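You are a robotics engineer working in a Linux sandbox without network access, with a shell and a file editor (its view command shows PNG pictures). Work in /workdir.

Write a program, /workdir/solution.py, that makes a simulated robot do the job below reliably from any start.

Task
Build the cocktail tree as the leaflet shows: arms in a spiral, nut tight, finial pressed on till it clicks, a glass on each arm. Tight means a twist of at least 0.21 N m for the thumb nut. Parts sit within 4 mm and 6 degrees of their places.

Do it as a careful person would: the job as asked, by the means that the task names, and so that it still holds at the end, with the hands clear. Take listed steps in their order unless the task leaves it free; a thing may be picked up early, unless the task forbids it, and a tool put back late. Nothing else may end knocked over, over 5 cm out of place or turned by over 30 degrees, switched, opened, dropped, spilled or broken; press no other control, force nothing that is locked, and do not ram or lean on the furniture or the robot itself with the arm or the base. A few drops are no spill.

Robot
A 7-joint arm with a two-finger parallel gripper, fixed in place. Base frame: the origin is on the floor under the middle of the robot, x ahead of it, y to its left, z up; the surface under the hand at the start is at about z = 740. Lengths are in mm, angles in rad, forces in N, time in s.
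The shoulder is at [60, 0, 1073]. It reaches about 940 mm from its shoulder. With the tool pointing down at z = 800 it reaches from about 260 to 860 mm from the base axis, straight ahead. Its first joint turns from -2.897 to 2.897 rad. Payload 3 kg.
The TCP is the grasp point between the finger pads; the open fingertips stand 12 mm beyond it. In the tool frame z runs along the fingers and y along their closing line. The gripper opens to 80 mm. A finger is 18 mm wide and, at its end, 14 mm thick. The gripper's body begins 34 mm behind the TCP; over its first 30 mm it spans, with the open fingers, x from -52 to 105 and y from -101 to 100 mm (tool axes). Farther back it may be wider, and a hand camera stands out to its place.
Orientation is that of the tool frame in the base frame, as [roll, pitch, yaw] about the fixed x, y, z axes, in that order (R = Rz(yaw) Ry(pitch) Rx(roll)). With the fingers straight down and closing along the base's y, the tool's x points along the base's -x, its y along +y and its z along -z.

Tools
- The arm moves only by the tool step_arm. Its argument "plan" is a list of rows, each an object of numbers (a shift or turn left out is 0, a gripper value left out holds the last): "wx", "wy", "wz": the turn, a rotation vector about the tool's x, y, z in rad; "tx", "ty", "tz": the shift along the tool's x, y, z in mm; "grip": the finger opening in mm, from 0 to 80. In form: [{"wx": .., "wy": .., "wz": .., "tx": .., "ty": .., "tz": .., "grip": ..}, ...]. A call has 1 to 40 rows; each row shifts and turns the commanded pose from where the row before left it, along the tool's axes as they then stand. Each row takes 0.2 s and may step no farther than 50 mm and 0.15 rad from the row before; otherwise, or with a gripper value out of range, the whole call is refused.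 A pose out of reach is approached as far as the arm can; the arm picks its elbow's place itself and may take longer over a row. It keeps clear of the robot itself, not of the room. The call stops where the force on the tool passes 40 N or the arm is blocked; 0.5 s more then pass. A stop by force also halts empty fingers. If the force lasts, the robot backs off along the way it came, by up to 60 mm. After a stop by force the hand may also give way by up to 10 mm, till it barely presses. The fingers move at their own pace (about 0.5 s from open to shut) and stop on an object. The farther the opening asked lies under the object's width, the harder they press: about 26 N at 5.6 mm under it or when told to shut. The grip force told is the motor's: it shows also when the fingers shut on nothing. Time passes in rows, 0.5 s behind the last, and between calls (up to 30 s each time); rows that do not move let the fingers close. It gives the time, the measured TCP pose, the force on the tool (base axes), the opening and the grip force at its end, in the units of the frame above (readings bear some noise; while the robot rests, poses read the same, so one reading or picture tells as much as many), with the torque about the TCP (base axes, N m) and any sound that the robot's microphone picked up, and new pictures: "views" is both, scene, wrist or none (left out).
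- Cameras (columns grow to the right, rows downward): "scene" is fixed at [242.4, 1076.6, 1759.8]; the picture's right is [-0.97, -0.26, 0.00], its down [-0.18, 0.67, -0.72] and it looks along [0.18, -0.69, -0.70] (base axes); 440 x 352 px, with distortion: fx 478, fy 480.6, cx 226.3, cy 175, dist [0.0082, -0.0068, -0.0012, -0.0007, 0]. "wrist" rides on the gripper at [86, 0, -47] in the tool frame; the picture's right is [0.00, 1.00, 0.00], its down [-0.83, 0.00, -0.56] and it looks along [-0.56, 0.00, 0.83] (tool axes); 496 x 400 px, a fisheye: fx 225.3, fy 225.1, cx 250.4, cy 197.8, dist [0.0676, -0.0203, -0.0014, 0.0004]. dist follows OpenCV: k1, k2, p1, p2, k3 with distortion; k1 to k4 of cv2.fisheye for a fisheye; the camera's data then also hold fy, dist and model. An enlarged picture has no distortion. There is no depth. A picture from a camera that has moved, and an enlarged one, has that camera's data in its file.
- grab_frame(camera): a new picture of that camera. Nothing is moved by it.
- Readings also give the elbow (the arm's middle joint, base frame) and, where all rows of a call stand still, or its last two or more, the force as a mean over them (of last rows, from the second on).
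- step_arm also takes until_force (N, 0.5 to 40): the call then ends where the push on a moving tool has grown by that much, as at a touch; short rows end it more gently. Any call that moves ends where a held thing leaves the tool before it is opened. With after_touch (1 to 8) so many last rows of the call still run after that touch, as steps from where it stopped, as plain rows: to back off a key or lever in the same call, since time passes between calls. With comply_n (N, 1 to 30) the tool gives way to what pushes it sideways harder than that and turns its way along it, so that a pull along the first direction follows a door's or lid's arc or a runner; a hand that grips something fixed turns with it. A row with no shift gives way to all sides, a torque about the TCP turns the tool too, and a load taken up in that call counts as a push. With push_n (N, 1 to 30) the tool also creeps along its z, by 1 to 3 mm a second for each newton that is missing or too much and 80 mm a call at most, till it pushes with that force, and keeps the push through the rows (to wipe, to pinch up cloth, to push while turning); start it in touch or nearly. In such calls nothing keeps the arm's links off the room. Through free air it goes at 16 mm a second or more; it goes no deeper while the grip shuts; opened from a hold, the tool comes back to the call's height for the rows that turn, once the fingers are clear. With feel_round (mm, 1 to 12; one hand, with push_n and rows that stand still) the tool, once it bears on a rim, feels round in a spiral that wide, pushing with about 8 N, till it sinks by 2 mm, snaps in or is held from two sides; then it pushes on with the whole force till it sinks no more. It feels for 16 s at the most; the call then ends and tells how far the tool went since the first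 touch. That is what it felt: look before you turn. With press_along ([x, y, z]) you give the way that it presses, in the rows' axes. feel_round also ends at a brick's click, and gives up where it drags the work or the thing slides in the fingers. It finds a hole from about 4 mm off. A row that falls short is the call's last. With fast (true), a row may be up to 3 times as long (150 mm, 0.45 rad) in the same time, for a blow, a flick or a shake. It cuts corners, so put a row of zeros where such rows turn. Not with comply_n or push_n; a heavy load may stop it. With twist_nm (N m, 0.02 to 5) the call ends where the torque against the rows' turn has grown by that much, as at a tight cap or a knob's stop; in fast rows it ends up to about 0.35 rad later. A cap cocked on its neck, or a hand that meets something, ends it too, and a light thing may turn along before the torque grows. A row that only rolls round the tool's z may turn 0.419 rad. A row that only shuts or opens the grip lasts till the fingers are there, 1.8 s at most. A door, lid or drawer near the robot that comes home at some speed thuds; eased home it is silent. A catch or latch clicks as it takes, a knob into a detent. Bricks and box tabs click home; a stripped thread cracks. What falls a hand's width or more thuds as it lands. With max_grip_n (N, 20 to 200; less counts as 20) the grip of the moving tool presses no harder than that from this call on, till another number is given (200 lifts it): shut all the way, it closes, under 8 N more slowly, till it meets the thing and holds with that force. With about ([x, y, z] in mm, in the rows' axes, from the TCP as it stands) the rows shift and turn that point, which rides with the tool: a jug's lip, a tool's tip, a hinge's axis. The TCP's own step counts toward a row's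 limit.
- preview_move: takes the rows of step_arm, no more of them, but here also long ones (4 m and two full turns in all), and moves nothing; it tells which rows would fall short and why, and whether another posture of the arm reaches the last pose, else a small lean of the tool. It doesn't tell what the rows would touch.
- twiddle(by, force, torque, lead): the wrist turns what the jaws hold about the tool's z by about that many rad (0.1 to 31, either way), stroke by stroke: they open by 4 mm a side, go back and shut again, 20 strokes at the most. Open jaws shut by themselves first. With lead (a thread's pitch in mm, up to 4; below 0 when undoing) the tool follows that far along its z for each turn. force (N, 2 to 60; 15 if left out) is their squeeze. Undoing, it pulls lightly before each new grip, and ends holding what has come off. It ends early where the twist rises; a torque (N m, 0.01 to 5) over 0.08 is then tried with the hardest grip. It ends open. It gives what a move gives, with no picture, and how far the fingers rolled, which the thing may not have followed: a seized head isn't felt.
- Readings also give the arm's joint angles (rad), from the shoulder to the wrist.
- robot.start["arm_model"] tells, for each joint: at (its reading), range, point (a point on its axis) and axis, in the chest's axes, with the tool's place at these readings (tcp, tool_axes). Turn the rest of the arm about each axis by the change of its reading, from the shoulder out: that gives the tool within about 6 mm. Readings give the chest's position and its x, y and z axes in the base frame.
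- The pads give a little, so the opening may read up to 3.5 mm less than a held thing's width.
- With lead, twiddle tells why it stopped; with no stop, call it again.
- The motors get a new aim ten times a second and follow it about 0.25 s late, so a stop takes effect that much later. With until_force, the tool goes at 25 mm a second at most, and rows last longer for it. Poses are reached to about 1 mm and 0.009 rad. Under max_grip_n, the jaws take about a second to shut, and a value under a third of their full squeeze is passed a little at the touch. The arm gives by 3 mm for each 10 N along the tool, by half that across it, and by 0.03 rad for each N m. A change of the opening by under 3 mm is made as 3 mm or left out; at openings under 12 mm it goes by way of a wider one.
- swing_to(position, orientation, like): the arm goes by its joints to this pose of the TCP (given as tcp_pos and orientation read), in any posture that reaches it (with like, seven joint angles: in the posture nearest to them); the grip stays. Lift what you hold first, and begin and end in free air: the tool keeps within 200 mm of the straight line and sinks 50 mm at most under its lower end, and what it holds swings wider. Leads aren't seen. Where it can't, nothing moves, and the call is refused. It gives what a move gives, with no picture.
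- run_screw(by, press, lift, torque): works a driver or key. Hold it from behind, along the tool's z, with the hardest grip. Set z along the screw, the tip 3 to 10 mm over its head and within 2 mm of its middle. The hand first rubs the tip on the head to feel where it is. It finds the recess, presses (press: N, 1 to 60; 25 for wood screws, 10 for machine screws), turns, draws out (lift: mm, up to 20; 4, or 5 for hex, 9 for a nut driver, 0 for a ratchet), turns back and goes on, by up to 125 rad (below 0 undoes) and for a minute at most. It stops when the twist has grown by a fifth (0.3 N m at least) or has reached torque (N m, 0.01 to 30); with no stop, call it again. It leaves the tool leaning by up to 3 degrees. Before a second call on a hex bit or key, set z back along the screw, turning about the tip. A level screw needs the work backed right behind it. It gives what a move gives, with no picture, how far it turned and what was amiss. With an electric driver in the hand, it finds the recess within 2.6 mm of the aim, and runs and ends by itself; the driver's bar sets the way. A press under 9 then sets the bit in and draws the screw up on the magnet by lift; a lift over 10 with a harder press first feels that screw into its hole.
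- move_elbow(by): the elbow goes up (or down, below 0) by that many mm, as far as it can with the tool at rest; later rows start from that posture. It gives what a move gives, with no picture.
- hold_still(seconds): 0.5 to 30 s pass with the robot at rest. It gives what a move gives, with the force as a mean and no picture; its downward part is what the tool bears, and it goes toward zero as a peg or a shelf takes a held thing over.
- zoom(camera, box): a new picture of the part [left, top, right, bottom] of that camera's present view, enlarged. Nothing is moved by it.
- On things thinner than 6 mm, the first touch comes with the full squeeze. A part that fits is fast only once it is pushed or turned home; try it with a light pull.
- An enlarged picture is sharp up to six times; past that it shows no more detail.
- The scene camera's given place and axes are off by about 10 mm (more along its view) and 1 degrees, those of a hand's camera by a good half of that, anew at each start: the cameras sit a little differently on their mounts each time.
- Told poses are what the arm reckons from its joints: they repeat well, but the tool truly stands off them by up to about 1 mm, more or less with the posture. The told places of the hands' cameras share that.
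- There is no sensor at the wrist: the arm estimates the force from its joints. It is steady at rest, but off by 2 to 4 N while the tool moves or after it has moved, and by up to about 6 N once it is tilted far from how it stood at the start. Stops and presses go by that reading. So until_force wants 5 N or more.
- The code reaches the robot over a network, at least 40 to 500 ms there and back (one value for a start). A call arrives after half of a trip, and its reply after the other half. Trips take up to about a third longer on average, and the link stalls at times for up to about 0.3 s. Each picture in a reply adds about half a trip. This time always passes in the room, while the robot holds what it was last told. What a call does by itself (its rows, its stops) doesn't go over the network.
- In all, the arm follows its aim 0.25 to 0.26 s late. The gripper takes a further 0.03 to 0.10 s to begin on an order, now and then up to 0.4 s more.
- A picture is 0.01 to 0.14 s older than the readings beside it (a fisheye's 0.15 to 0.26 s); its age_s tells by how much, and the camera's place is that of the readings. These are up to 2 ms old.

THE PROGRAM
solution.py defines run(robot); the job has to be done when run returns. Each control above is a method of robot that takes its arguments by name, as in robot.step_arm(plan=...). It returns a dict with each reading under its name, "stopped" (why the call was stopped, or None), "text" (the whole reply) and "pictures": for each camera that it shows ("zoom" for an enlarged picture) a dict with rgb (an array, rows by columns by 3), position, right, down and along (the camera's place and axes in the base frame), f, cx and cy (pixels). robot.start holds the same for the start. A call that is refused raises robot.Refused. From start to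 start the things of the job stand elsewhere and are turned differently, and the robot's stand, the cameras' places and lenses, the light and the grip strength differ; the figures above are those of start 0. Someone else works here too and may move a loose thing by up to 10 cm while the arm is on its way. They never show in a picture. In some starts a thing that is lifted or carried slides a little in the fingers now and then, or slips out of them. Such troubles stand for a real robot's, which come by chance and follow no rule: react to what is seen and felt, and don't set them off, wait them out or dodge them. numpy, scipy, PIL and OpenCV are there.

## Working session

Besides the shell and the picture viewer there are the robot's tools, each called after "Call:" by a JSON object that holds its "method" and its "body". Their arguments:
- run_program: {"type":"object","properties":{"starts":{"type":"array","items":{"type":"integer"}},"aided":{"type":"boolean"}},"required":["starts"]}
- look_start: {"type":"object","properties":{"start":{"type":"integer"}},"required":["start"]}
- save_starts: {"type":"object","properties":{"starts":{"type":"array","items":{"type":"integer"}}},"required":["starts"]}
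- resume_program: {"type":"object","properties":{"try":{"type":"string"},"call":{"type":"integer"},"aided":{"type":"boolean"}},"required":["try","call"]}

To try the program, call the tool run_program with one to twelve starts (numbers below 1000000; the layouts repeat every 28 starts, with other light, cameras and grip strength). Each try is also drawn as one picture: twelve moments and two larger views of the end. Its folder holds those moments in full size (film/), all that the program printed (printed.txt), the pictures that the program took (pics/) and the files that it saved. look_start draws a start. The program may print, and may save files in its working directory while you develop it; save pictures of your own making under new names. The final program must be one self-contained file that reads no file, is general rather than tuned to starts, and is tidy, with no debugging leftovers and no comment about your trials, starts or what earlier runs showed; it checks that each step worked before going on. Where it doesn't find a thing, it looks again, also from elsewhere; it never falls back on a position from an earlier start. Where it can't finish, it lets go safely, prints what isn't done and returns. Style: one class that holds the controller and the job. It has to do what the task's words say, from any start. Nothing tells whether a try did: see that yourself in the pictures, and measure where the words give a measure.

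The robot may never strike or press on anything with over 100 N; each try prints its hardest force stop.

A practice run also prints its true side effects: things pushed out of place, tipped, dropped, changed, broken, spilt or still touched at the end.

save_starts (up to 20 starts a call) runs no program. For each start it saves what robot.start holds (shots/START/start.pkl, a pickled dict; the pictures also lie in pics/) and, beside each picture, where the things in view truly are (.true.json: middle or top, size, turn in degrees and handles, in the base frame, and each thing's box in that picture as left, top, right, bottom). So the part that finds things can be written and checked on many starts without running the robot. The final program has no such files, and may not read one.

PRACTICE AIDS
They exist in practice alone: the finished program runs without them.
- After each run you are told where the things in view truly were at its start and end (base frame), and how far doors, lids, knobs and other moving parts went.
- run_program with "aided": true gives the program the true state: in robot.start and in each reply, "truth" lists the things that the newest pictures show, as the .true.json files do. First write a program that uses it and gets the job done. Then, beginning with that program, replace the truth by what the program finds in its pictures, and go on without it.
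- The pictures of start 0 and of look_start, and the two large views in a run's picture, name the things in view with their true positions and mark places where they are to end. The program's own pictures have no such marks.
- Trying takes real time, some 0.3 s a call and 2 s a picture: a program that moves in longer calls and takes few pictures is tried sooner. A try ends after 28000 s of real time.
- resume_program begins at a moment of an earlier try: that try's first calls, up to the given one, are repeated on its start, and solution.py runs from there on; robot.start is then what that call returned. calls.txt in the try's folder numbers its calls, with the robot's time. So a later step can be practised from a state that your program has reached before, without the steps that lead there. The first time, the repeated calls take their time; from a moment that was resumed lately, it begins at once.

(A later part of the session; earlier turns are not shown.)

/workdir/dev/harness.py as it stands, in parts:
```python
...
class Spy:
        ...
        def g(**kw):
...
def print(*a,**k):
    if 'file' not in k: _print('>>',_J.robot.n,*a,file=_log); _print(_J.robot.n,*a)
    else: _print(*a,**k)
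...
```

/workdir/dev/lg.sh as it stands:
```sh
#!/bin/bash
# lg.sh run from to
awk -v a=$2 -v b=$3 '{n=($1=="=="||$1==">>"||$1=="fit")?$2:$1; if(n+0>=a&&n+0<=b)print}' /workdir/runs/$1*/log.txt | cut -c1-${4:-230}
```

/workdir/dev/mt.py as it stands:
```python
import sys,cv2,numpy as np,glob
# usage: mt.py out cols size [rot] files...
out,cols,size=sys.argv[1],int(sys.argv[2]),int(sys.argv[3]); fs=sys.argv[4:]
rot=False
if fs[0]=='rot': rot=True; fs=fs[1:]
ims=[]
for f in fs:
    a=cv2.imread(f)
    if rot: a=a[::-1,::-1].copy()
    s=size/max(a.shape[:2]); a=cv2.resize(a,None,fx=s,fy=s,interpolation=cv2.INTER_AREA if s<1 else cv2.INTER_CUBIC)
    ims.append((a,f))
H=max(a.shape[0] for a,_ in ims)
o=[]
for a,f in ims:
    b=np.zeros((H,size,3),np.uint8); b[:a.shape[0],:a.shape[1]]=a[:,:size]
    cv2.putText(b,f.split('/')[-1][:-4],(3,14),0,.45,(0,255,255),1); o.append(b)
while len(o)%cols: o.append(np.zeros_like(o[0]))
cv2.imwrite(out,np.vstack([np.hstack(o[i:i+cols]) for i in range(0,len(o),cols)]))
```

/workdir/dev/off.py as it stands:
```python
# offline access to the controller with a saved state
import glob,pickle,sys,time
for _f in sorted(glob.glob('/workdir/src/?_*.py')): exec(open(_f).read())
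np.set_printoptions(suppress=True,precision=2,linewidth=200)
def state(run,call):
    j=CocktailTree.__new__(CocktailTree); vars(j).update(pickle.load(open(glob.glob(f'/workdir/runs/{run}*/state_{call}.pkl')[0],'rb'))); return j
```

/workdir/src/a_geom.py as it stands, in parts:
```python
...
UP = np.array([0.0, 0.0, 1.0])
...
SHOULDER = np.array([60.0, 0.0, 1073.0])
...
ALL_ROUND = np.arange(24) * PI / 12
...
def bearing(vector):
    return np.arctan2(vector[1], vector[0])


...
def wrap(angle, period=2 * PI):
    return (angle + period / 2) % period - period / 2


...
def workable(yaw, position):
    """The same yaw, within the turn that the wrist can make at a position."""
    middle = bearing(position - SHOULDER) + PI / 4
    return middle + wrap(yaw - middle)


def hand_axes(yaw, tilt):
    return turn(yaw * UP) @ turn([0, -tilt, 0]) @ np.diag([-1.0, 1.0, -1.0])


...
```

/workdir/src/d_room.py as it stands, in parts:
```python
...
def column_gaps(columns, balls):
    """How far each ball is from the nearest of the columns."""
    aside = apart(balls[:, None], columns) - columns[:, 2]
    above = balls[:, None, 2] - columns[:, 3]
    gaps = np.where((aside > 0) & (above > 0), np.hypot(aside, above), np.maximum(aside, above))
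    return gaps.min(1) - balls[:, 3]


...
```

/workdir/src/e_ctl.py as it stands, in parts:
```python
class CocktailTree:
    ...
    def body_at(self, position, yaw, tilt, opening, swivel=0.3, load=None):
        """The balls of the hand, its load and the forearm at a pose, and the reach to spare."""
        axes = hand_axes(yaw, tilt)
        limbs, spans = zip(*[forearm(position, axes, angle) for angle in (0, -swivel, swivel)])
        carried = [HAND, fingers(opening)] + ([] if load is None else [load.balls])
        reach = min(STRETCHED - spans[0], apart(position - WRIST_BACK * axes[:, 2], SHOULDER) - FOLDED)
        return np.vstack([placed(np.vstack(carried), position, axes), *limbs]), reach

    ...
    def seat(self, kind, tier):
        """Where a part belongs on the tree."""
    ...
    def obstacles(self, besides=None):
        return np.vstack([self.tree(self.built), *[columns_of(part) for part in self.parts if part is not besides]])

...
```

Call:
{"method": "run_program", "body": {"starts": [1,2,3,4]}}

```text
start 1: the program ran to its end; ended at 990 s after 553 calls; force stops 3, the hardest at 43 N; side effects: ct glass3 is still touched; ct glass5 is still touched; picture: runs/020_start1/film.png
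truly, at the start (base frame, mm): tree arm middle [103.0, 677.0, 746.0], turned -120.0 degrees; banded shooter glass middle [586.0, 174.0, 768.0], turned 108.0 degrees; tree spacer middle [483.0, 76.0, 747.0], turned 26.0 degrees; tree arm middle [225.0, 385.0, 746.0], turned 8.0 degrees; banded shooter glass middle [570.0, 88.0, 768.0], turned 24.0 degrees; tree spacer middle [507.0, 217.0, 747.0], turned -118.0 degrees; tree arm middle [343.0, 495.0, 746.0], turned 17.0 degrees; banded shooter glass middle [823.0, 198.0, 768.0], turned -6.0 degrees; tree spacer middle [266.0, 252.0, 747.0], turned -24.0 degrees; tree arm middle [280.0, 841.0, 746.0], turned 158.0 degrees; banded shooter glass middle [675.0, 2.0, 768.0], turned 122.0 degrees; tree spacer middle [531.0, -114.0, 747.0], turned 178.0 degrees; tree arm middle [307.0, 623.0, 746.0], turned 108.0 degrees; banded shooter glass middle [687.0, 141.0, 768.0], turned 170.0 degrees; tree spacer middle [490.0, 15.0, 747.0], turned 74.0 degrees; tree arm middle [421.0, 618.0, 746.0], turned 95.0 degrees
truly, at the end (base frame, mm): tree arm middle [477.0, 343.0, 828.0], turned 0.0 degrees; banded shooter glass middle [383.0, 264.0, 801.0], turned -117.0 degrees; tree spacer middle [427.0, 342.0, 867.0], turned -73.0 degrees; tree arm middle [402.0, 298.0, 776.0], turned -120.0 degrees; banded shooter glass middle [472.0, 265.0, 827.0], turned 70.0 degrees; tree spacer middle [427.0, 342.0, 789.0], turned 166.0 degrees; tree arm middle [453.0, 299.0, 802.0], turned -59.0 degrees; banded shooter glass middle [823.0, 198.0, 768.0], turned -6.0 degrees; tree spacer middle [427.0, 343.0, 815.0], turned -117.0 degrees; tree arm middle [376.0, 342.0, 906.0], turned 180.0 degrees; banded shooter glass middle [479.0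, 426.0, 918.0], turned 8.0 degrees; tree spacer middle [427.0, 342.0, 892.0], turned -81.0 degrees; tree arm middle [452.0, 386.0, 853.0], turned 60.0 degrees; banded shooter glass middle [515.0, 342.0, 853.0], turned -131.0 degrees; tree spacer middle [427.0, 343.0, 841.0], turned -47.0 degrees; tree arm middle [402.0, 386.0, 879.0], turned 119.0 degrees
47 Trying again: the arm's hub caught on the pole.
102 Trying again: the arm's hub caught on the pole.
186 Trying again: the fingers missed the spacer.
338 Trying again: the arm's hub caught on the pole.
349 Trying again: the arm's hub caught on the pole.
362 Trying again: the arm's hub caught on the pole.
504 Trying again: the glass is not on its seat.
521 Trying again: the glass caught on the cup's rim.
529 Trying again: the glass caught on the cup's rim.
537 Trying again: the glass caught on the cup's rim.
545 Trying again: the glass caught on the cup's rim.
553 Stopped, as the glass caught on the cup's rim. Not done: glass 4, glass 5, glass 6.

start 2: the program ran to its end; ended at 858 s after 477 calls; force stops 6, the hardest at 45 N; side effects: ct arm2 is still touched; ct glass5 is still touched; picture: runs/020_start2/film.png
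truly, at the start (base frame, mm): tree arm middle [530.0, 480.0, 746.0], turned -15.0 degrees; banded shooter glass middle [603.0, -254.0, 768.0], turned 72.0 degrees; tree spacer middle [519.0, -314.0, 747.0], turned -63.0 degrees; tree arm middle [458.0, 348.0, 746.0], turned 8.0 degrees; banded shooter glass middle [549.0, -149.0, 768.0], turned 34.0 degrees; tree spacer middle [337.0, -178.0, 747.0], turned 40.0 degrees; tree arm middle [403.0, 217.0, 746.0], turned -61.0 degrees; banded shooter glass middle [471.0, -269.0, 768.0], turned 145.0 degrees; tree spacer middle [350.0, -111.0, 747.0], turned -159.0 degrees; tree arm middle [681.0, 555.0, 746.0], turned 104.0 degrees; banded shooter glass middle [709.0, -369.0, 768.0], turned -120.0 degrees; tree spacer middle [436.0, -322.0, 747.0], turned 36.0 degrees; tree arm middle [660.0, 388.0, 746.0], turned -22.0 degrees; banded shooter glass middle [335.0, -337.0, 768.0], turned 154.0 degrees; tree spacer middle [395.0, 2.0, 747.0], turned 55.0 degrees; tree arm middle [607.0, 234.0, 746.0], turned 127.0 degrees
truly, at the end (base frame, mm): tree arm middle [592.0, 96.0, 854.0], turned 16.0 degrees; banded shooter glass middle [603.0, -254.0, 768.0], turned 72.0 degrees; tree spacer middle [544.0, 82.0, 867.0], turned 146.0 degrees; tree arm middle [531.0, 32.0, 802.0], turned -104.0 degrees; banded shooter glass middle [549.0, -149.0, 768.0], turned 34.0 degrees; tree spacer middle [543.0, 82.0, 841.0], turned -85.0 degrees; tree arm middle [504.0, 113.0, 905.0], turned 141.0 degrees; banded shooter glass middle [471.0, -269.0, 768.0], turned 145.0 degrees; tree spacer middle [544.0, 81.0, 815.0], turned 137.0 degrees; tree arm middle [555.0, 130.0, 880.0], turned 77.0 degrees; banded shooter glass middle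 [709.0, -369.0, 768.0], turned -120.0 degrees; tree arm middle [580.0, 47.0, 828.0], turned -43.0 degrees; banded shooter glass middle [335.0, -337.0, 768.0], turned 154.0 degrees; tree spacer middle [543.0, 81.0, 789.0], turned -117.0 degrees; tree arm middle [495.0, 68.0, 776.0], turned -165.0 degrees; banded shooter glass middle [468.0, 63.0, 824.0], turned -74.0 degrees
75 Trying again: the fingers missed the arm.
231 Trying again: the arm's hub caught on the stud.
306 Trying again: the arm's hub caught on the pole.
319 Trying again: the arm's hub caught on the pole.
333 Trying again: the arm's hub caught on the pole.
346 Trying again: the arm's hub caught on the pole.
359 Trying again: the arm's hub caught on the pole.
432 Trying again: the glass caught on the cup's rim.
441 Trying again: the glass caught on the cup's rim.
450 Trying again: the glass caught on the cup's rim.
459 Trying again: the glass caught on the cup's rim.
468 Trying again: the glass caught on the cup's rim.
477 Stopped, as the glass caught on the cup's rim. Not done: glass 1, glass 2, glass 3, glass 4, glass 5, glass 6.

start 3: the program ran to its end; ended at 975 s after 436 calls; force stops 6, the hardest at 42 N; side effects: ct glass0 is still touched; ct arm3 is still touched; picture: runs/020_start3/film.png
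truly, at the start (base frame, mm): tree arm middle [854.0, 46.0, 746.0], turned -10.0 degrees; banded shooter glass middle [342.0, -307.0, 768.0], turned 28.0 degrees; tree spacer middle [255.0, -265.0, 747.0], turned 170.0 degrees; tree arm middle [761.0, -133.0, 746.0], turned 74.0 degrees; banded shooter glass middle [348.0, -518.0, 768.0], turned 70.0 degrees; tree spacer middle [84.0, -371.0, 747.0], turned -133.0 degrees; tree arm middle [666.0, -72.0, 746.0], turned 94.0 degrees; banded shooter glass middle [356.0, -636.0, 768.0], turned 65.0 degrees; tree spacer middle [286.0, -188.0, 747.0], turned -76.0 degrees; tree arm middle [884.0, -169.0, 746.0], turned -20.0 degrees; banded shooter glass middle [194.0, -622.0, 768.0], turned 56.0 degrees; tree spacer middle [448.0, -109.0, 747.0], turned -20.0 degrees; tree arm middle [549.0, -102.0, 746.0], turned 71.0 degrees; banded shooter glass middle [311.0, -409.0, 768.0], turned 93.0 degrees; tree spacer middle [38.0, -338.0, 747.0], turned 170.0 degrees; tree arm middle [817.0, -296.0, 746.0], turned 23.0 degrees
truly, at the end (base frame, mm): tree arm middle [583.0, -247.0, 879.0], turned 31.0 degrees; banded shooter glass middle [472.0, -231.0, 827.0], turned 74.0 degrees; tree spacer middle [540.0, -273.0, 841.0], turned -155.0 degrees; tree arm middle [541.0, -324.0, 828.0], turned -89.0 degrees; banded shooter glass middle [348.0, -518.0, 768.0], turned 70.0 degrees; tree spacer middle [540.0, -273.0, 867.0], turned 94.0 degrees; tree arm middle [497.0, -299.0, 802.0], turned -149.0 degrees; tree spacer middle [540.0, -273.0, 815.0], turned -90.0 degrees; tree arm middle [537.0, -223.0, 905.0], turned 93.0 degrees; banded shooter glass middle [194.0, -622.0, 768.0], turned 56.0 degrees; tree spacer middle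 [540.0, -273.0, 789.0], turned -21.0 degrees; tree arm middle [496.0, -249.0, 776.0], turned 151.0 degrees; banded shooter glass middle [311.0, -409.0, 768.0], turned 93.0 degrees; tree spacer middle [540.0, -273.0, 892.0], turned -113.0 degrees; tree arm middle [584.0, -297.0, 854.0], turned -29.0 degrees; banded shooter glass middle [239.0, -378.0, 768.0], turned 70.0 degrees
392 Trying again: the glass caught on the cup's rim.
400 Trying again: the glass caught on the cup's rim.
409 Trying again: the glass caught on the cup's rim.
418 Trying again: the glass caught on the cup's rim.
427 Trying again: the glass caught on the cup's rim.
436 Stopped, as the glass caught on the cup's rim. Not done: glass 1, glass 2, glass 3, glass 4, glass 5, glass 6.

start 4: the program ran to its end; ended at 944 s after 469 calls; force stops 0; side effects: none; picture: runs/020_start4/film.png
truly, at the start (base frame, mm): tree arm middle [103.0, 707.0, 746.0], turned 50.0 degrees; banded shooter glass middle [531.0, -25.0, 768.0], turned -177.0 degrees; tree spacer middle [455.0, 214.0, 747.0], turned 29.0 degrees; tree arm middle [161.0, 552.0, 746.0], turned 36.0 degrees; banded shooter glass middle [321.0, 139.0, 768.0], turned 38.0 degrees; tree spacer middle [294.0, 360.0, 747.0], turned 2.0 degrees; tree arm middle [227.0, 434.0, 746.0], turned -5.0 degrees; banded shooter glass middle [773.0, 199.0, 768.0], turned -52.0 degrees; tree spacer middle [530.0, 156.0, 747.0], turned 105.0 degrees; tree arm middle [307.0, 758.0, 746.0], turned 49.0 degrees; banded shooter glass middle [592.0, 58.0, 768.0], turned 12.0 degrees; tree spacer middle [600.0, -51.0, 747.0], turned -115.0 degrees; tree arm middle [303.0, 612.0, 746.0], turned 59.0 degrees; banded shooter glass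 middle [471.0, 145.0, 768.0], turned 176.0 degrees; tree spacer middle [528.0, 103.0, 747.0], turned -128.0 degrees; tree arm middle [401.0, 536.0, 746.0], turned 58.0 degrees
truly, at the end (base frame, mm): tree arm middle [402.0, 386.0, 880.0], turned 119.0 degrees; banded shooter glass middle [473.0, 420.0, 879.0], turned -117.0 degrees; tree spacer middle [427.0, 342.0, 789.0], turned -68.0 degrees; tree arm middle [452.0, 386.0, 854.0], turned 60.0 degrees; banded shooter glass middle [337.0, 343.0, 931.0], turned -128.0 degrees; tree spacer middle [427.0, 342.0, 815.0], turned -75.0 degrees; tree arm middle [452.0, 298.0, 802.0], turned -60.0 degrees; banded shooter glass middle [518.0, 342.0, 853.0], turned 8.0 degrees; tree spacer middle [426.0, 342.0, 867.0], turned -2.0 degrees; tree arm middle [376.0, 342.0, 906.0], turned 180.0 degrees; banded shooter glass middle [473.0, 265.0, 827.0], turned 27.0 degrees; tree spacer middle [427.0, 343.0, 841.0], turned 152.0 degrees; tree arm middle [477.0, 342.0, 828.0], turned 0.0 degrees; banded shooter glass middle [382.0, 264.0, 801.0], turned 116.0 degrees; tree spacer middle [427.0, 342.0, 893.0], turned -10.0 degrees; tree arm middle [402.0, 298.0, 776.0], turned -120.0 degrees
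274 Trying again: the arm's hub caught on the pole.
469 The cocktail tree is built.
```

```bash
cd /workdir; ls runs | tail -5; for s in 1 2 3 4; do grep -E "^== " runs/020_start$s/log.txt | sed -n '1p;$p'; done; dev/lg.sh 020_start3 340 400 250
```

```text
019_start0
020_start1
020_start2
020_start3
020_start4
== 0 find_foot () 11:25
== 481 do_step ('glass', 3) 30:15
== 0 find_foot () 11:25
== 417 do_step ('glass', 0) 28:11
== 0 find_foot () 11:25
== 376 do_step ('glass', 0) 33:31
== 0 find_foot () 11:25
== 468 withdraw () 30:54
340 t673 tighten<fit_nut<_p p[542.2, -276.9, 931.0] F[-1.2, 0.5, 0.6] Mz-0.08 g45.2 e40 q[-0.6  0.2  2.1]  ['fingers rolled: 16.755', 'strokes: 6']
341 t709 tighten<fit_nut<_p p[542.0, -277.1, 929.8] F[-0.1, 0.0, 1.1] Mz-0.04 g45.2 e23 q[-0.3  0.1  0.5] the twist at the wrist rose to the torque asked for ['fingers rolled: 5.445', 'strokes: 4']
342 t788 tighten<fit_nut<_p p[542.2, -277.3, 929.7] F[0.2, 0.3, 1.8] Mz-0.03 g43.3 e29 q[-0.4  0.1 -0.2] the twist at the wrist rose to the torque asked for ['fingers rolled: 10.734', 'strokes: 9']
343 t850 tighten<fit_nut<_p p[540.3, -276.7, 932.0] F[-1.5, 1.2, 1.5] Mz0.08 g42.9 e228 q[-1.4  1.1  0.5] the twist at the wrist rose to the torque asked for ['fingers rolled: 7.854', 'strokes: 8']
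344 t864 tighten<fit_nut<_p p[540.8, -275.8, 932.1] F[-0.5, 1.7, 1.8] Mz-0.02 g43.7 e212 q[-1.4  1.   0.5] the twist at the wrist rose to the torque asked for ['fingers rolled: 0.838', 'strokes: 2']
345 t865 set_grip<release<let_go p[540.8, -275.8, 932.1] F[-0.4, 1.6, 1.8] Mz-0.02 g49.9 e212 q[-1.4  1.   0.5]  
346 t866 rise<let_go<tighten p[540.3, -275.6, 991.9] F[-0.8, 1.3, 1.0] Mz-0.01 g49.9 e207 q[-1.5  0.9  0.6]  
   fit 347 nut shows_seated share 0.71 at [ 540.82 -276.8   909.98] d[ 0.35  1.71 -2.02] w[-0. -0.  0.]
== 347 do_step ('finial', 5) 32:46
348 t868 raise_elbow<travel<square_shoulder p[540.3, -276.1, 992.4] F[-2.2, -1.1, 0.4] Mz0.01 g49.9 e54 q[-1.   0.2  1. ]  ['out of reach, approached as far as the arm can: row 1']
349 t870 travel<square_shoulder<reach_for p[510.9, -258.6, 1049.7] F[-0.3, 0.3, 2.2] Mz-0.05 g49.9 e-34 q[-1.1 -0.1  1.3]  
350 t872 square_shoulder<reach_for<take p[510.9, -258.7, 1049.6] F[-0.1, 1.1, 1.6] Mz0.0 g49.9 e-0 q[-0.   0.   1.2]  
351 t876 travel<reach_for<take p[731.4, 35.7, 914.9] F[-1.4, 1.5, 2.0] Mz-0.14 g53.8 e-24 q[ 0.2 -0.1  1.7]  
353 t878 travel<reach_for<take p[735.3, 28.7, 820.2] F[-0.5, -0.2, 2.7] Mz-0.07 g53.8 e-24 q[ 0.2 -0.1  1.7]  
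   fit 354 ball locate_part share 0.91 at [733.99  30.53 756.18] d[-0.79  1.41  0.28] w[0. 0. 0.]
   fit 354 finial <genexpr> share 0.94 at [734.08  30.64 756.34] d[ 0.17  0.11 -0.04] w[ 1.3 -0.4 -0. ]
355 t888 travel<reach_for<take p[735.7, 29.2, 832.6] F[-3.0, -1.9, 2.1] Mz0.04 g53.8 e-115 q[ 0.5 -1.7 -1.8]  
356 t888 travel<reach_for<take p[735.3, 28.7, 820.7] F[-3.4, 0.4, 2.4] Mz-0.03 g53.8 e-115 q[ 0.5 -1.7 -1.8]  
   fit 357 ball locate_part share 0.85 at [732.75  31.66 756.08] d[-1.34  1.02  0.18] w[ 0.  0. -0.]
   fit 357 finial <genexpr> share 0.95 at [732.9   31.66 756.18] d[ 0.14 -0.   -0.12] w[2.9 0.5 0. ]
358 t890 descend<grab<take p[733.3, 32.1, 802.4] F[-1.6, -1.3, 3.5] Mz0.03 g53.8 e-119 q[ 0.5 -1.8 -1.7]  
359 t892 lower_to<descend<grab p[733.2, 32.4, 760.7] F[-3.3, -0.4, 3.4] Mz0.02 g53.8 e-122 q[ 0.5 -1.9 -1.6]  
360 t893 descend<grab<take p[733.0, 31.2, 756.2] F[-3.5, -1.8, 3.2] Mz0.03 g53.8 e-123 q[ 0.5 -1.9 -1.6]  
361 t894 set_grip<grab<take p[732.9, 31.2, 756.1] F[-3.3, -1.8, 3.4] Mz0.03 g30.4 e-123 q[ 0.5 -1.9 -1.6]  
362 t895 raise_elbow<travel<fit_finial p[732.5, 31.4, 756.5] F[-2.5, -1.3, 2.2] Mz0.18 g30.4 e-106 q[ 0.4 -1.9 -1.6]  ['out of reach, approached as far as the arm can: row 1']
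363 t899 travel<fit_finial<_p p[541.6, -276.7, 984.6] F[1.0, -0.2, 0.9] Mz0.02 g30.4 e-80 q[ 0.7 -0.3 -2.9]  
   fit 364 finial look_in_hand share 0.88 at [ 541.42 -276.77  984.87] d[ 0.07 -0.15  0.35] w[ 0.1  1.4 -0. ]
365 t900 align<fit_finial<_p p[541.8, -276.1, 966.2] F[1.2, -0.9, 1.3] Mz-0.21 g30.4 e-86 q[ 0.7 -0.3 -2.9]  
366 t901 align<fit_finial<_p p[542.6, -277.8, 966.1] F[0.0, -0.1, 1.2] Mz-0.14 g30.4 e-87 q[ 0.7 -0.3 -2.9]  
367 t902 align<fit_finial<_p p[542.7, -276.5, 966.3] F[0.7, 0.2, 0.9] Mz-0.05 g30.4 e-87 q[ 0.7 -0.3 -2.9]  
368 t904 lower_to<sink<fit_finial p[542.8, -276.4, 962.4] F[0.1, 0.8, 0.2] Mz-0.04 g30.4 e-87 q[ 0.7 -0.3 -2.9] stopped in row 3: the force on the tool changed by as much as was asked; the commanded pose now lies on the row's line, as far along as th
369 t904 rise<fit_finial<_p p[542.7, -276.9, 970.3] F[0.3, -0.1, -1.3] Mz-0.24 g30.4 e-86 q[ 0.7 -0.3 -2.9]  
   fit 370 finial look_in_hand share 0.91 at [ 542.88 -276.76  970.51] d[ 0.21  0.36 -0.06] w[ 0.1  2.  -0. ]
371 t905 align<fit_finial<_p p[540.9, -276.6, 966.1] F[1.6, 0.1, 0.2] Mz0.04 g30.4 e-86 q[ 0.8 -0.3 -2.9]  
372 t907 lower_to<sink<fit_finial p[541.2, -276.6, 955.2] F[1.2, 0.8, 4.1] Mz0.04 g30.4 e-88 q[ 0.7 -0.3 -2.9] stopped in row 3: the force on the tool changed by as much as was asked; the commanded pose now lies on the row's line, as far along as the
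373 t908 lower_to<sink<fit_finial p[541.5, -276.9, 953.7] F[0.9, 1.0, 2.0] Mz0.04 g30.4 e-88 q[ 0.7 -0.3 -2.9] stopped in row 3: the force on the tool changed by as much as was asked; the commanded pose now lies on the row's line, as far along as the
374 t909 set_grip<release<let_go p[541.5, -276.9, 953.7] F[1.2, 0.5, 1.6] Mz0.02 g54.2 e-88 q[ 0.7 -0.3 -2.9]  
375 t910 rise<let_go<fit_finial p[540.6, -277.4, 1013.8] F[0.8, 0.9, -1.3] Mz0.12 g54.2 e-79 q[ 0.8 -0.3 -2.9]  
   fit 376 finial shows_seated share 0.97 at [ 541.51 -275.9   953.45] d[ 1.25  1.01 -0.45] w[-0. -0.  0.]
== 376 do_step ('glass', 0) 33:31
377 t913 travel<reach_for<take p[342.3, -307.3, 914.5] F[-0.2, 0.1, 1.1] Mz-0.01 g68.2 e27 q[ 0.7  0.2 -3.3]  
379 t915 travel<reach_for<take p[341.0, -308.1, 850.9] F[-1.4, 0.0, 1.0] Mz-0.02 g68.2 e-25 q[ 0.7 -0.2 -3.1]  
   fit 380 glass locate_part share 0.83 at [ 341.07 -306.13  740.11] d[-0.7   1.5   0.11] w[ 0. -0. -0.]
381 t916 descend<grab<take p[340.2, -306.3, 830.4] F[-0.6, -0.3, 0.2] Mz0.03 g68.2 e-40 q[ 0.6 -0.3 -3. ]  
382 t919 lower_to<descend<grab p[340.1, -305.8, 789.3] F[-1.7, -1.2, 2.3] Mz0.09 g68.2 e-60 q[ 0.4 -0.5 -2.8]  
383 t920 descend<grab<take p[340.8, -306.2, 786.3] F[-2.2, 0.3, 2.6] Mz0.0 g68.2 e-61 q[ 0.4 -0.5 -2.8]  
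384 t921 set_grip<grab<take p[340.7, -306.2, 786.3] F[-2.2, -0.1, 2.8] Mz-0.01 g44.5 e-61 q[ 0.4 -0.5 -2.8]  
385 t926 travel<fit_glass<_p p[463.5, -232.1, 880.8] F[-3.4, 1.2, 0.4] Mz0.02 g44.5 e-172 q[ 1.4 -0.9 -3.1]  
386 t927 raise_elbow<travel<fit_glass p[462.8, -233.3, 880.3] F[-2.0, 0.9, 0.5] Mz0.04 g44.5 e-65 q[ 1.1 -0.4 -3.4]  ['out of reach, approached as far as the arm can: row 1']
   fit 387 glass look_in_hand share 0.82 at [ 463.59 -233.31  835.92] d[ 0.41 -0.66  1.92] w[ 0.2  0.1 -0. ]
   fit 388 cup fit_glass share 0.86 at [ 464.85 -228.12  770.98] d[ 1.73 -4.8   0.98] w[-0.  -0.2 -0. ]
389 t929 align<fit_glass<_p p[471.4, -230.3, 844.6] F[6.0, -1.8, 33.0] Mz0.02 g44.5 e-95 q[ 0.9 -0.6 -3.3]  
390 t929 align<fit_glass<_p p[471.1, -229.9, 844.1] F[7.5, -2.0, 35.5] Mz-0.01 g44.5 e-96 q[ 0.9 -0.6 -3.3]  
391 t930 align<fit_glass<_p p[470.8, -229.6, 843.8] F[10.2, -2.4, 38.4] Mz-0.28 g44.5 e-95 q[ 0.9 -0.6 -3.3]  
392 t931 lower_to<sink<fit_glass p[472.4, -229.7, 844.0] F[2.1, -0.5, 5.2] Mz-0.13 g44.5 e-95 q[ 0.9 -0.6 -3.2] stopped in row 2: the force on the tool passed its limit at 42 N (the readings are from after the stop); the commanded pose is now the mea
>> 392 Trying again: the glass caught on the cup's rim.
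393 t933 rise<recover<_p p[472.2, -229.7, 984.0] F[-0.6, 0.5, 0.4] Mz-0.04 g44.5 e-116 q[ 1.9 -0.5 -3.3]  
394 t935 travel<fit_glass<_p p[462.2, -233.2, 878.4] F[-1.2, 0.9, 0.5] Mz0.13 g44.5 e-105 q[ 1.2 -0.6 -3.3]  
   fit 395 glass look_in_hand share 0.83 at [ 462.74 -234.    833.96] d[-0.54 -0.25 -0.06] w[-0.1  0.   0. ]
   fit 396 cup fit_glass share 0.85 at [ 463.94 -228.3   770.72] d[ 2.43 -4.19  0.72] w[-0.  -0.2 -0. ]
397 t936 align<fit_glass<_p p[469.5, -230.3, 844.4] F[6.3, 0.3, 36.7] Mz-0.05 g44.5 e-124 q[ 1.  -0.8 -3.1]  
398 t937 align<fit_glass<_p p[470.1, -230.3, 845.3] F[-1.3, 1.4, 5.3] Mz0.05 g44.5 e-122 q[ 1.  -0.8 -3.1] stopped in row 1: the force on the tool passed its limit at 41 N (the readings are from after the stop); the commanded pose is now the measured
399 t938 align<fit_glass<_p p[470.3, -229.6, 844.9] F[3.2, 0.3, 8.0] Mz-0.07 g44.5 e-124 q[ 1.  -0.7 -3.1]  
400 t939 lower_to<sink<fit_glass p[472.0, -229.7, 843.8] F[0.8, -0.3, 2.2] Mz-0.02 g44.5 e-124 q[ 1.  -0.8 -3.1] stopped in row 3: the force on the tool changed by as much as was asked; the commanded pose now lies on the row's line, as far along as t
>> 400 Trying again: the glass caught on the cup's rim.
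```

```bash
cd /workdir; for s in 1 2 3 4; do echo "-- $s"; grep -E "tighten|fit_nut|nut shows|heard" runs/020_start$s/log.txt | grep -v -E "align|travel|let_go|over_stud" | sed -E 's/stopped in row.*got//; s/the twist at the wrist rose to the torque asked for/TW/' | cut -c1-200; done; python3 dev/mt.py v/a.png 3 440 runs/020_start{1,2,3}/film/11*.png
```

```text
-- 1
395 t600 lower_to<sink<fit_nut p[427.6, 342.5, 935.8] F[2.4, -0.8, 1.2] Mz0.23 g27.2 e98 q[-1.4  0.5 -0.3]  
396 t664 tighten<fit_nut<_p p[427.3, 342.3, 932.2] F[0.0, -2.0, 0.6] Mz0.01 g42.5 e17 q[-0.6  0.1  1.2]  ['fingers rolled: 17.0', 'strokes: 7']
397 t724 tighten<fit_nut<_p p[427.1, 341.9, 929.0] F[0.9, -1.5, -0.4] Mz0.1 g42.5 e-2 q[ 0.1 -0.   1.9]  ['fingers rolled: 16.232', 'strokes: 6']
398 t759 tighten<fit_nut<_p p[426.6, 341.7, 927.7] F[1.3, 0.4, 1.0] Mz0.2 g42.5 e-6 q[ 0.2 -0.1  0.1] TW ['fingers rolled: 5.061', 'strokes: 4']
399 t771 tighten<fit_nut<_p p[426.9, 341.9, 927.6] F[1.2, 1.1, 1.9] Mz0.16 g42.5 e-6 q[ 0.2 -0.   0.1] TW ['fingers rolled: 0.017', 'strokes: 2']
   fit 402 nut shows_seated share 0.91 at [427.35 342.12 911.96] d[-0.39 -0.24 -0.04] w[ 0. -0. -0.]
417 t798 lower_to<sink<fit_finial p[426.1, 343.2, 953.3] F[-2.8, -3.3, 1.3] Mz0.23 g30.0 e155 q[ 1.8 -0.3  1.9]  ['heard: snap']
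-- 2
394 t584 lower_to<sink<fit_nut p[543.9, 81.3, 936.2] F[-1.9, -0.1, 2.8] Mz0.12 g27.3 e16 q[-1.   0.1 -0.1]  
395 t647 tighten<fit_nut<_p p[543.6, 81.6, 932.9] F[0.5, -0.3, 0.4] Mz-0.16 g42.3 e3 q[-0.2 -0.   0.9]  ['fingers rolled: 17.0', 'strokes: 7']
396 t708 tighten<fit_nut<_p p[543.3, 81.6, 929.4] F[1.1, 0.7, -0.2] Mz-0.13 g42.3 e1 q[-0.  -0.   1.6]  ['fingers rolled: 16.406', 'strokes: 6']
397 t742 tighten<fit_nut<_p p[543.2, 81.5, 928.3] F[0.1, 0.0, 0.9] Mz0.03 g42.6 e-0 q[ 0.1 -0.  -0.3] TW ['fingers rolled: 4.782', 'strokes: 4']
398 t754 tighten<fit_nut<_p p[543.7, 81.6, 928.4] F[0.3, 0.9, -0.4] Mz-0.07 g42.6 e-1 q[ 0.1 -0.  -0.3] TW ['fingers rolled: 0.017', 'strokes: 2']
   fit 401 nut shows_seated share 0.90 at [543.63  81.69 912.52] d[ 0.2  -0.99  0.52] w[0. 0. 0.]
414 t777 lower_to<sink<fit_finial p[543.8, 80.7, 954.8] F[1.7, 0.7, -0.6] Mz0.16 g30.3 e-11 q[-0.2  0.7 -2.1]  ['heard: snap']
-- 3
338 t549 lower_to<sink<fit_nut p[543.2, -277.7, 936.2] F[-1.3, 1.6, 1.5] Mz0.01 g29.2 e20 q[-0.3  0.1 -0.1]  
339 t610 tighten<fit_nut<_p p[541.9, -276.8, 932.5] F[-1.2, -0.2, 1.8] Mz0.02 g45.6 e28 q[-0.4  0.1  1.1]  ['fingers rolled: 17.0', 'strokes: 7']
340 t673 tighten<fit_nut<_p p[542.2, -276.9, 931.0] F[-1.2, 0.5, 0.6] Mz-0.08 g45.2 e40 q[-0.6  0.2  2.1]  ['fingers rolled: 16.755', 'strokes: 6']
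341 t709 tighten<fit_nut<_p p[542.0, -277.1, 929.8] F[-0.1, 0.0, 1.1] Mz-0.04 g45.2 e23 q[-0.3  0.1  0.5] TW ['fingers rolled: 5.445', 'strokes: 4']
342 t788 tighten<fit_nut<_p p[542.2, -277.3, 929.7] F[0.2, 0.3, 1.8] Mz-0.03 g43.3 e29 q[-0.4  0.1 -0.2] TW ['fingers rolled: 10.734', 'strokes: 9']
343 t850 tighten<fit_nut<_p p[540.3, -276.7, 932.0] F[-1.5, 1.2, 1.5] Mz0.08 g42.9 e228 q[-1.4  1.1  0.5] TW ['fingers rolled: 7.854', 'strokes: 8']
344 t864 tighten<fit_nut<_p p[540.8, -275.8, 932.1] F[-0.5, 1.7, 1.8] Mz-0.02 g43.7 e212 q[-1.4  1.   0.5] TW ['fingers rolled: 0.838', 'strokes: 2']
   fit 347 nut shows_seated share 0.71 at [ 540.82 -276.8   909.98] d[ 0.35  1.71 -2.02] w[-0. -0.  0.]
373 t908 lower_to<sink<fit_finial p[541.5, -276.9, 953.7] F[0.9, 1.0, 2.0] Mz0.04 g30.4 e-88 q[ 0.7 -0.3 -2.9]  ['heard: snap']
-- 4
309 t512 lower_to<sink<fit_nut p[425.9, 342.4, 936.5] F[-1.0, 0.1, 1.3] Mz0.14 g27.4 e5 q[-0.3  0.  -0. ]  
310 t573 tighten<fit_nut<_p p[425.9, 342.7, 932.6] F[-0.1, 0.3, -0.3] Mz-0.01 g42.5 e-4 q[ 0.2 -0.   1.3]  ['fingers rolled: 17.0', 'strokes: 7']
311 t633 tighten<fit_nut<_p p[426.1, 342.9, 929.1] F[-2.0, 0.2, -0.1] Mz0.03 g42.5 e-7 q[ 0.3 -0.   1.7]  ['fingers rolled: 16.057', 'strokes: 6']
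312 t667 tighten<fit_nut<_p p[426.0, 342.5, 927.8] F[-0.7, 0.6, 0.6] Mz0.13 g42.7 e-10 q[ 0.4 -0.1 -0.3] TW ['fingers rolled: 5.114', 'strokes: 4']
313 t692 tighten<fit_nut<_p p[425.7, 343.2, 927.9] F[-1.2, -1.6, -0.4] Mz-0.05 g42.8 e-11 q[ 0.4 -0.1 -0.9] TW ['fingers rolled: 1.99', 'strokes: 4']
   fit 316 nut shows_seated share 0.68 at [426.31 343.36 911.89] d[ 0.11 -0.87 -0.11] w[ 0.  0. -0.]
346 t743 lower_to<sink<fit_finial p[427.2, 342.7, 953.5] F[3.4, 0.0, -0.4] Mz0.32 g30.2 e-52 q[ 0.2  0.3 -2.7]  ['heard: snap']
```

View /workdir/v/a.png

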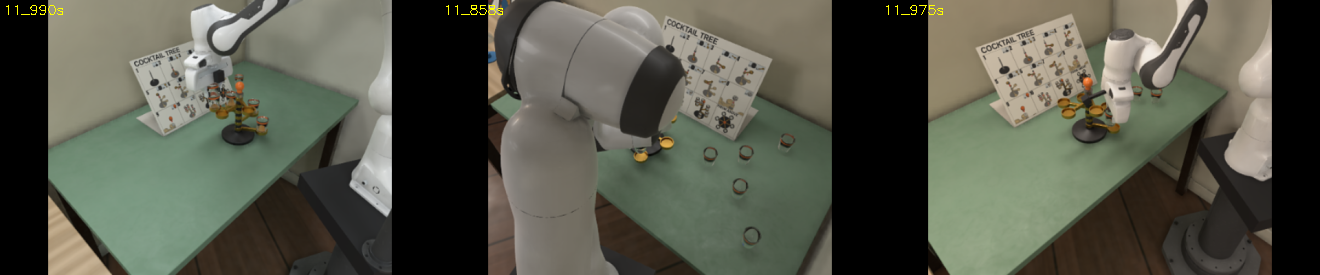

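```bash
cd /workdir; cat > /tmp/a.py <<'E'
exec(open('/workdir/dev/off.py').read())
for run,call in (('020_start3',376),('020_start2',417),('019',366)):
    j=state(run,call); seat=j.seat('glass',0); cols=j.obstacles()
    print(run,j.foot,np.degrees(j.first_angle),np.degrees(bearing(j.foot-SHOULDER)))
    pos=seat.place+46*UP
    out=[]
    for yaw in np.sort(workable(ALL_ROUND,pos)):
        balls,reach=j.body_at(pos,yaw,0,62); g=column_gaps(cols,balls)
        b=(balls[g.argmin(),:3]-pos)@hand_axes(yaw,0)
        out.append(f'{np.degrees(wrap(yaw-seat.angle)):.0f}:{g.min():.0f}{b.round().astype(int).tolist()}')
    print(reach,' '.join(out))
E
python3 /tmp/a.py; dev/lg.sh 020_start2 422 433 170; dev/lg.sh 020_start1 481 521 170
```

```text
020_start3 [ 542.53 -277.13  740.  ] 150.74428256761692 -29.869945217159753
179.4581616411893 59:-18[92, -6, -34] 74:-21[22, 88, -70] 89:-21[0, 88, -34] 104:-24[-22, 88, -70] 119:-10[-32, 72, -105] 134:-20[22, 88, -70] 149:-20[0, 88, -34] 164:-23[-22, 88, -70] 179:-9[-32, 72, -75] -166:-6[-44, -44, -133] -151:-19[-44, -44, -133] -136:-26[-44, -44, -133] -121:-21[-44, -44, -133] -106:-21[-22, -88, -70] -91:-21[0, -88, -34] -76:-24[22, -88, -70] -61:-10[32, -72, -105] -46:-20[-22, -88, -70] -31:-20[0, -88, -34] -16:-23[22, -88, -70] -1:-19[92, -6, -34] 14:-18[92, 18, -65] 29:-6[78, -6, -34] 44:-15[92, -18, -65]
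020_start2 [543.05  80.86 740.  ] -165.7827091875974 9.502872662557667
113.14777980904722 46:-17[92, -18, -65] 61:-18[92, 6, -34] 76:-24[22, 88, -70] 91:-21[0, 88, -34] 106:-21[-22, 88, -70] 121:-9[32, 72, -75] 136:-23[22, 88, -70] 151:-20[0, 88, -34] 166:-20[-22, 88, -70] -179:-8[-32, 72, -75] -164:-7[-44, -44, -133] -149:-21[-44, -44, -133] -134:-26[-44, -44, -133] -119:-19[-44, -44, -133] -104:-24[-22, -88, -70] -89:-21[0, -88, -34] -74:-21[22, -88, -70] -59:-9[-32, -72, -75] -44:-23[-22, -88, -70] -29:-20[0, -88, -34] -14:-20[22, -88, -70] 1:-19[92, 6, -34] 16:-16[92, 18, -65] 31:-6[78, 6, -34]
019 [507.83 -24.94 740.  ] 194.95020406865908 -3.1870755719181636
77.07718740613296 30:-5[78, 6, -34] 45:-16[92, -18, -65] 60:-17[92, 6, -34] 75:-23[22, 88, -70] 90:-22[0, 88, -34] 105:-22[-22, 88, -70] 120:-10[-32, 72, -105] 135:-22[22, 88, -70] 150:-20[0, 88, -34] 165:-21[-22, 88, -70] -180:-9[-32, 72, -75] -165:-6[-44, -44, -133] -150:-20[-44, -44, -133] -135:-26[-44, -44, -133] -120:-20[-44, -44, -133] -105:-23[-22, -88, -70] -90:-22[0, -88, -34] -75:-22[22, -88, -70] -60:-10[32, -72, -105] -45:-22[-22, -88, -70] -30:-20[0, -88, -34] -15:-21[22, -88, -70] 0:-18[92, 6, -34] 15:-17[92, 18, -65]
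422 t786 descend<grab<take p[457.9, -54.3, 832.2] F[0.2, 0.6, 0.5] Mz0.12 g68.1 e4 q[-0.1  0.  -1.2]  
423 t788 lower_to<descend<grab p[456.9, -54.5, 790.3] F[-1.3, 0.2, -0.2] Mz0.05 g68.1 e8 q[-0.1  0.  -1.2]  
424 t789 descend<grab<take p[459.5, -55.0, 786.1] F[-0.2, 0.7, -0.1] Mz0.09 g68.1 e8 q[-0.1  0.1 -1.2]  
425 t791 set_grip<grab<take p[459.1, -55.0, 785.9] F[-0.2, 0.6, -0.1] Mz0.09 g45.9 e8 q[-0.1  0.1 -1.2]  
426 t797 travel<fit_glass<_p p[454.9, 59.2, 879.7] F[0.8, 0.3, 0.0] Mz0.14 g45.9 e-31 q[-1.1 -0.2 -3.6]  
   fit 427 glass look_in_hand share 0.66 at [453.61  58.6  835.57] d[0.56 0.31 1.76] w[ 1.  -0.3  0. ]
   fit 428 cup fit_glass share 0.89 at [456.74  58.64 771.14] d[-0.87  0.34  1.14] w[ 0.1 -0.2  0. ]
429 t800 align<fit_glass<_p p[464.7, 63.2, 842.9] F[1.0, 1.9, 4.6] Mz0.07 g45.9 e-69 q[-2.1 -0.5 -3.5] stopped in row 2: the force on the tool passed its limit at 43 N (t
430 t801 align<fit_glass<_p p[463.9, 63.2, 842.3] F[3.2, 4.5, 7.2] Mz0.06 g45.9 e-74 q[-2.1 -0.5 -3.5]  
431 t802 align<fit_glass<_p p[463.8, 62.8, 842.3] F[4.9, 7.6, 9.8] Mz0.15 g45.9 e-79 q[-2.  -0.5 -3.5]  
432 t803 lower_to<sink<fit_glass p[465.2, 63.4, 841.7] F[1.6, 2.5, 2.2] Mz-0.07 g45.9 e-80 q[-2.1 -0.5 -3.5] stopped in row 2: the force on the tool changed by as much as
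>> 432 Trying again: the glass caught on the cup's rim.
433 t804 rise<recover<_p p[464.3, 62.7, 984.7] F[0.9, -0.3, 0.1] Mz-0.18 g45.9 e-153 q[-1.  -0.6 -3.4]  
   fit 481 glass shows_seated share 0.51 at [515.45 346.61 825.54] d[-1.44 -2.64  1.04] w[ 0. -0.  0.]
== 481 do_step ('glass', 3) 30:15
482 t895 travel<reach_for<take p[561.6, 7.5, 914.8] F[1.0, -0.3, 1.9] Mz0.13 g68.0 e3 q[-0.1  0.   0.5]  
484 t898 travel<reach_for<take p[560.7, 7.9, 850.5] F[0.0, 0.8, 2.3] Mz0.13 g68.0 e7 q[-0.1  0.   0.5]  
   fit 485 glass locate_part share 0.89 at [563.93   6.78 740.06] d[ 1.32 -0.96  0.06] w[-0.  0. -0.]
486 t899 descend<grab<take p[563.0, 6.0, 830.6] F[0.0, 0.6, 1.0] Mz0.02 g68.0 e13 q[-0.1  0.1  0.5]  
487 t902 lower_to<descend<grab p[562.3, 6.7, 789.6] F[0.2, 0.6, 1.6] Mz0.12 g68.0 e15 q[-0.1  0.1  0.5]  
488 t902 descend<grab<take p[564.3, 6.3, 786.0] F[2.7, 0.2, 2.4] Mz0.22 g68.0 e15 q[-0.1  0.1  0.5]  
489 t904 set_grip<grab<take p[564.2, 6.3, 786.1] F[2.5, -0.5, 2.0] Mz0.22 g44.8 e15 q[-0.1  0.1  0.5]  
490 t910 travel<fit_glass<_p p[465.7, 424.7, 956.9] F[0.9, 0.7, 1.2] Mz0.14 g44.8 e-30 q[ 0.4 -0.1 -0.9]  
   fit 491 glass look_in_hand share 0.72 at [464.85 425.44 908.63] d[ 1.35 -0.08 -2.17] w[ 0.7  2.2 -0. ]
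   fit 492 cup fit_glass share 0.93 at [472.02 419.41 848.82] d[-0.64 -7.71  0.82] w[ 0.1 -0.   0. ]
493 t912 align<fit_glass<_p p[473.1, 416.1, 913.9] F[-0.6, 0.6, 1.7] Mz-0.02 g44.8 e-39 q[ 0.4 -0.2 -0.9]  
494 t913 align<fit_glass<_p p[473.4, 417.4, 913.4] F[1.1, -0.2, 2.5] Mz0.02 g44.8 e-39 q[ 0.4 -0.2 -0.9]  
495 t914 lower_to<sink<fit_glass p[473.8, 417.3, 898.8] F[1.5, 0.1, 0.2] Mz0.19 g44.8 e-42 q[ 0.4 -0.2 -0.9]  
496 t915 set_grip<release<let_go p[473.9, 417.3, 898.8] F[1.5, 0.1, 0.8] Mz0.18 g61.8 e-42 q[ 0.4 -0.2 -0.9]  
497 t917 rise<let_go<fit_glass p[473.3, 417.6, 959.7] F[1.6, -0.4, 0.8] Mz-0.07 g61.8 e-32 q[ 0.4 -0.1 -1. ]  
   fit 498 glass shows_seated share 0.53 at [467.97 425.11 842.62] d[ 2.79 -1.62 -7.88] w[ 0.  0. -0.]
499 t920 travel<bring_camera<is_seated p[477.2, 434.0, 999.7] F[3.0, -0.8, 1.0] Mz0.03 g61.8 e-20 q[ 0.3 -0.1  0.1]  
   fit 500 glass shows_seated share 0.40 at [467.37 422.72 847.24] d[ 0.37 -2.1  -3.26] w[ 0. -0.  0.]
501 t924 travel<bring_camera<is_seated p[459.8, 438.0, 1000.3] F[0.7, 0.8, 1.1] Mz-0.01 g61.8 e-27 q[ 0.5 -0.1 -1. ]  
   fit 502 glass shows_seated share 0.44 at [467.02 423.81 841.7 ] d[ 1.21 -1.31 -8.8 ] w[ 0.  0. -0.]
503 t929 travel<bring_camera<is_seated p[479.2, 416.1, 1000.6] F[0.2, 0.5, 1.7] Mz0.11 g61.8 e-12 q[ 0.2 -0.1  1.3]  
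   fit 504 glass shows_seated share 0.53 at [467.27 423.93 857.84] d[ 1.42 -1.49  7.34] w[-0.  0. -0.]
>> 504 Trying again: the glass is not on its seat.
505 t931 rise<recover<_p p[479.2, 416.4, 1000.7] F[-0.4, 0.5, 1.2] Mz0.11 g61.8 e-12 q[ 0.2 -0.1  1.3]  
507 t935 travel<reach_for<take p[676.6, 0.7, 919.1] F[1.3, 0.9, 3.2] Mz0.1 g67.8 e6 q[-0.1  0.   0.5]  
509 t938 travel<reach_for<take p[674.6, 1.0, 850.7] F[-0.1, -1.0, 1.4] Mz0.15 g67.8 e8 q[-0.1  0.   0.5]  
   fit 510 glass locate_part share 0.88 at [675.5    1.12 740.17] d[0.72 0.21 0.17] w[-0.  0. -0.]
511 t939 descend<grab<take p[675.2, 1.3, 830.6] F[1.5, 0.4, 2.7] Mz0.08 g67.8 e9 q[-0.1  0.   0.5]  
512 t942 lower_to<descend<grab p[675.5, 1.0, 788.7] F[0.8, 0.9, 3.5] Mz0.13 g67.8 e9 q[-0.   0.   0.5]  
513 t943 descend<grab<take p[675.6, 1.1, 786.7] F[0.4, 1.4, 2.8] Mz0.18 g67.8 e8 q[-0.   0.   0.5]  
514 t944 set_grip<grab<take p[675.6, 1.1, 786.6] F[0.7, 1.5, 3.1] Mz0.17 g46.0 e8 q[-0.   0.   0.5]  
515 t950 travel<fit_glass<_p p[466.0, 425.2, 956.7] F[1.9, 0.7, 1.0] Mz0.18 g46.0 e-41 q[ 0.5 -0.2 -0.9]  
   fit 516 glass look_in_hand share 0.72 at [465.2  426.32 907.98] d[ 1.57 -0.16 -2.12] w[ 0.7  2.  -0. ]
   fit 517 cup fit_glass share 0.73 at [472.17 419.58 847.96] d[-0.42 -7.77 -0.04] w[-0.1  0.6  0. ]
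518 t952 align<fit_glass<_p p[474.7, 418.8, 924.8] F[-5.1, 2.2, 25.8] Mz0.08 g45.0 e-50 q[ 0.5 -0.2 -0.9]  
519 t953 align<fit_glass<_p p[474.8, 418.5, 924.8] F[-2.2, 3.7, 27.4] Mz0.15 g45.0 e-50 q[ 0.5 -0.2 -0.9]  
520 t954 align<fit_glass<_p p[474.1, 418.0, 924.8] F[-0.2, 4.7, 29.9] Mz0.11 g44.8 e-50 q[ 0.5 -0.2 -0.9]  
521 t955 lower_to<sink<fit_glass p[474.0, 416.6, 919.2] F[1.0, 0.4, 4.2] Mz-0.01 g43.5 e-51 q[ 0.5 -0.2 -0.9] stopped in row 3: the force on the tool changed by as much a
>> 521 Trying again: the glass caught on the cup's rim.
```

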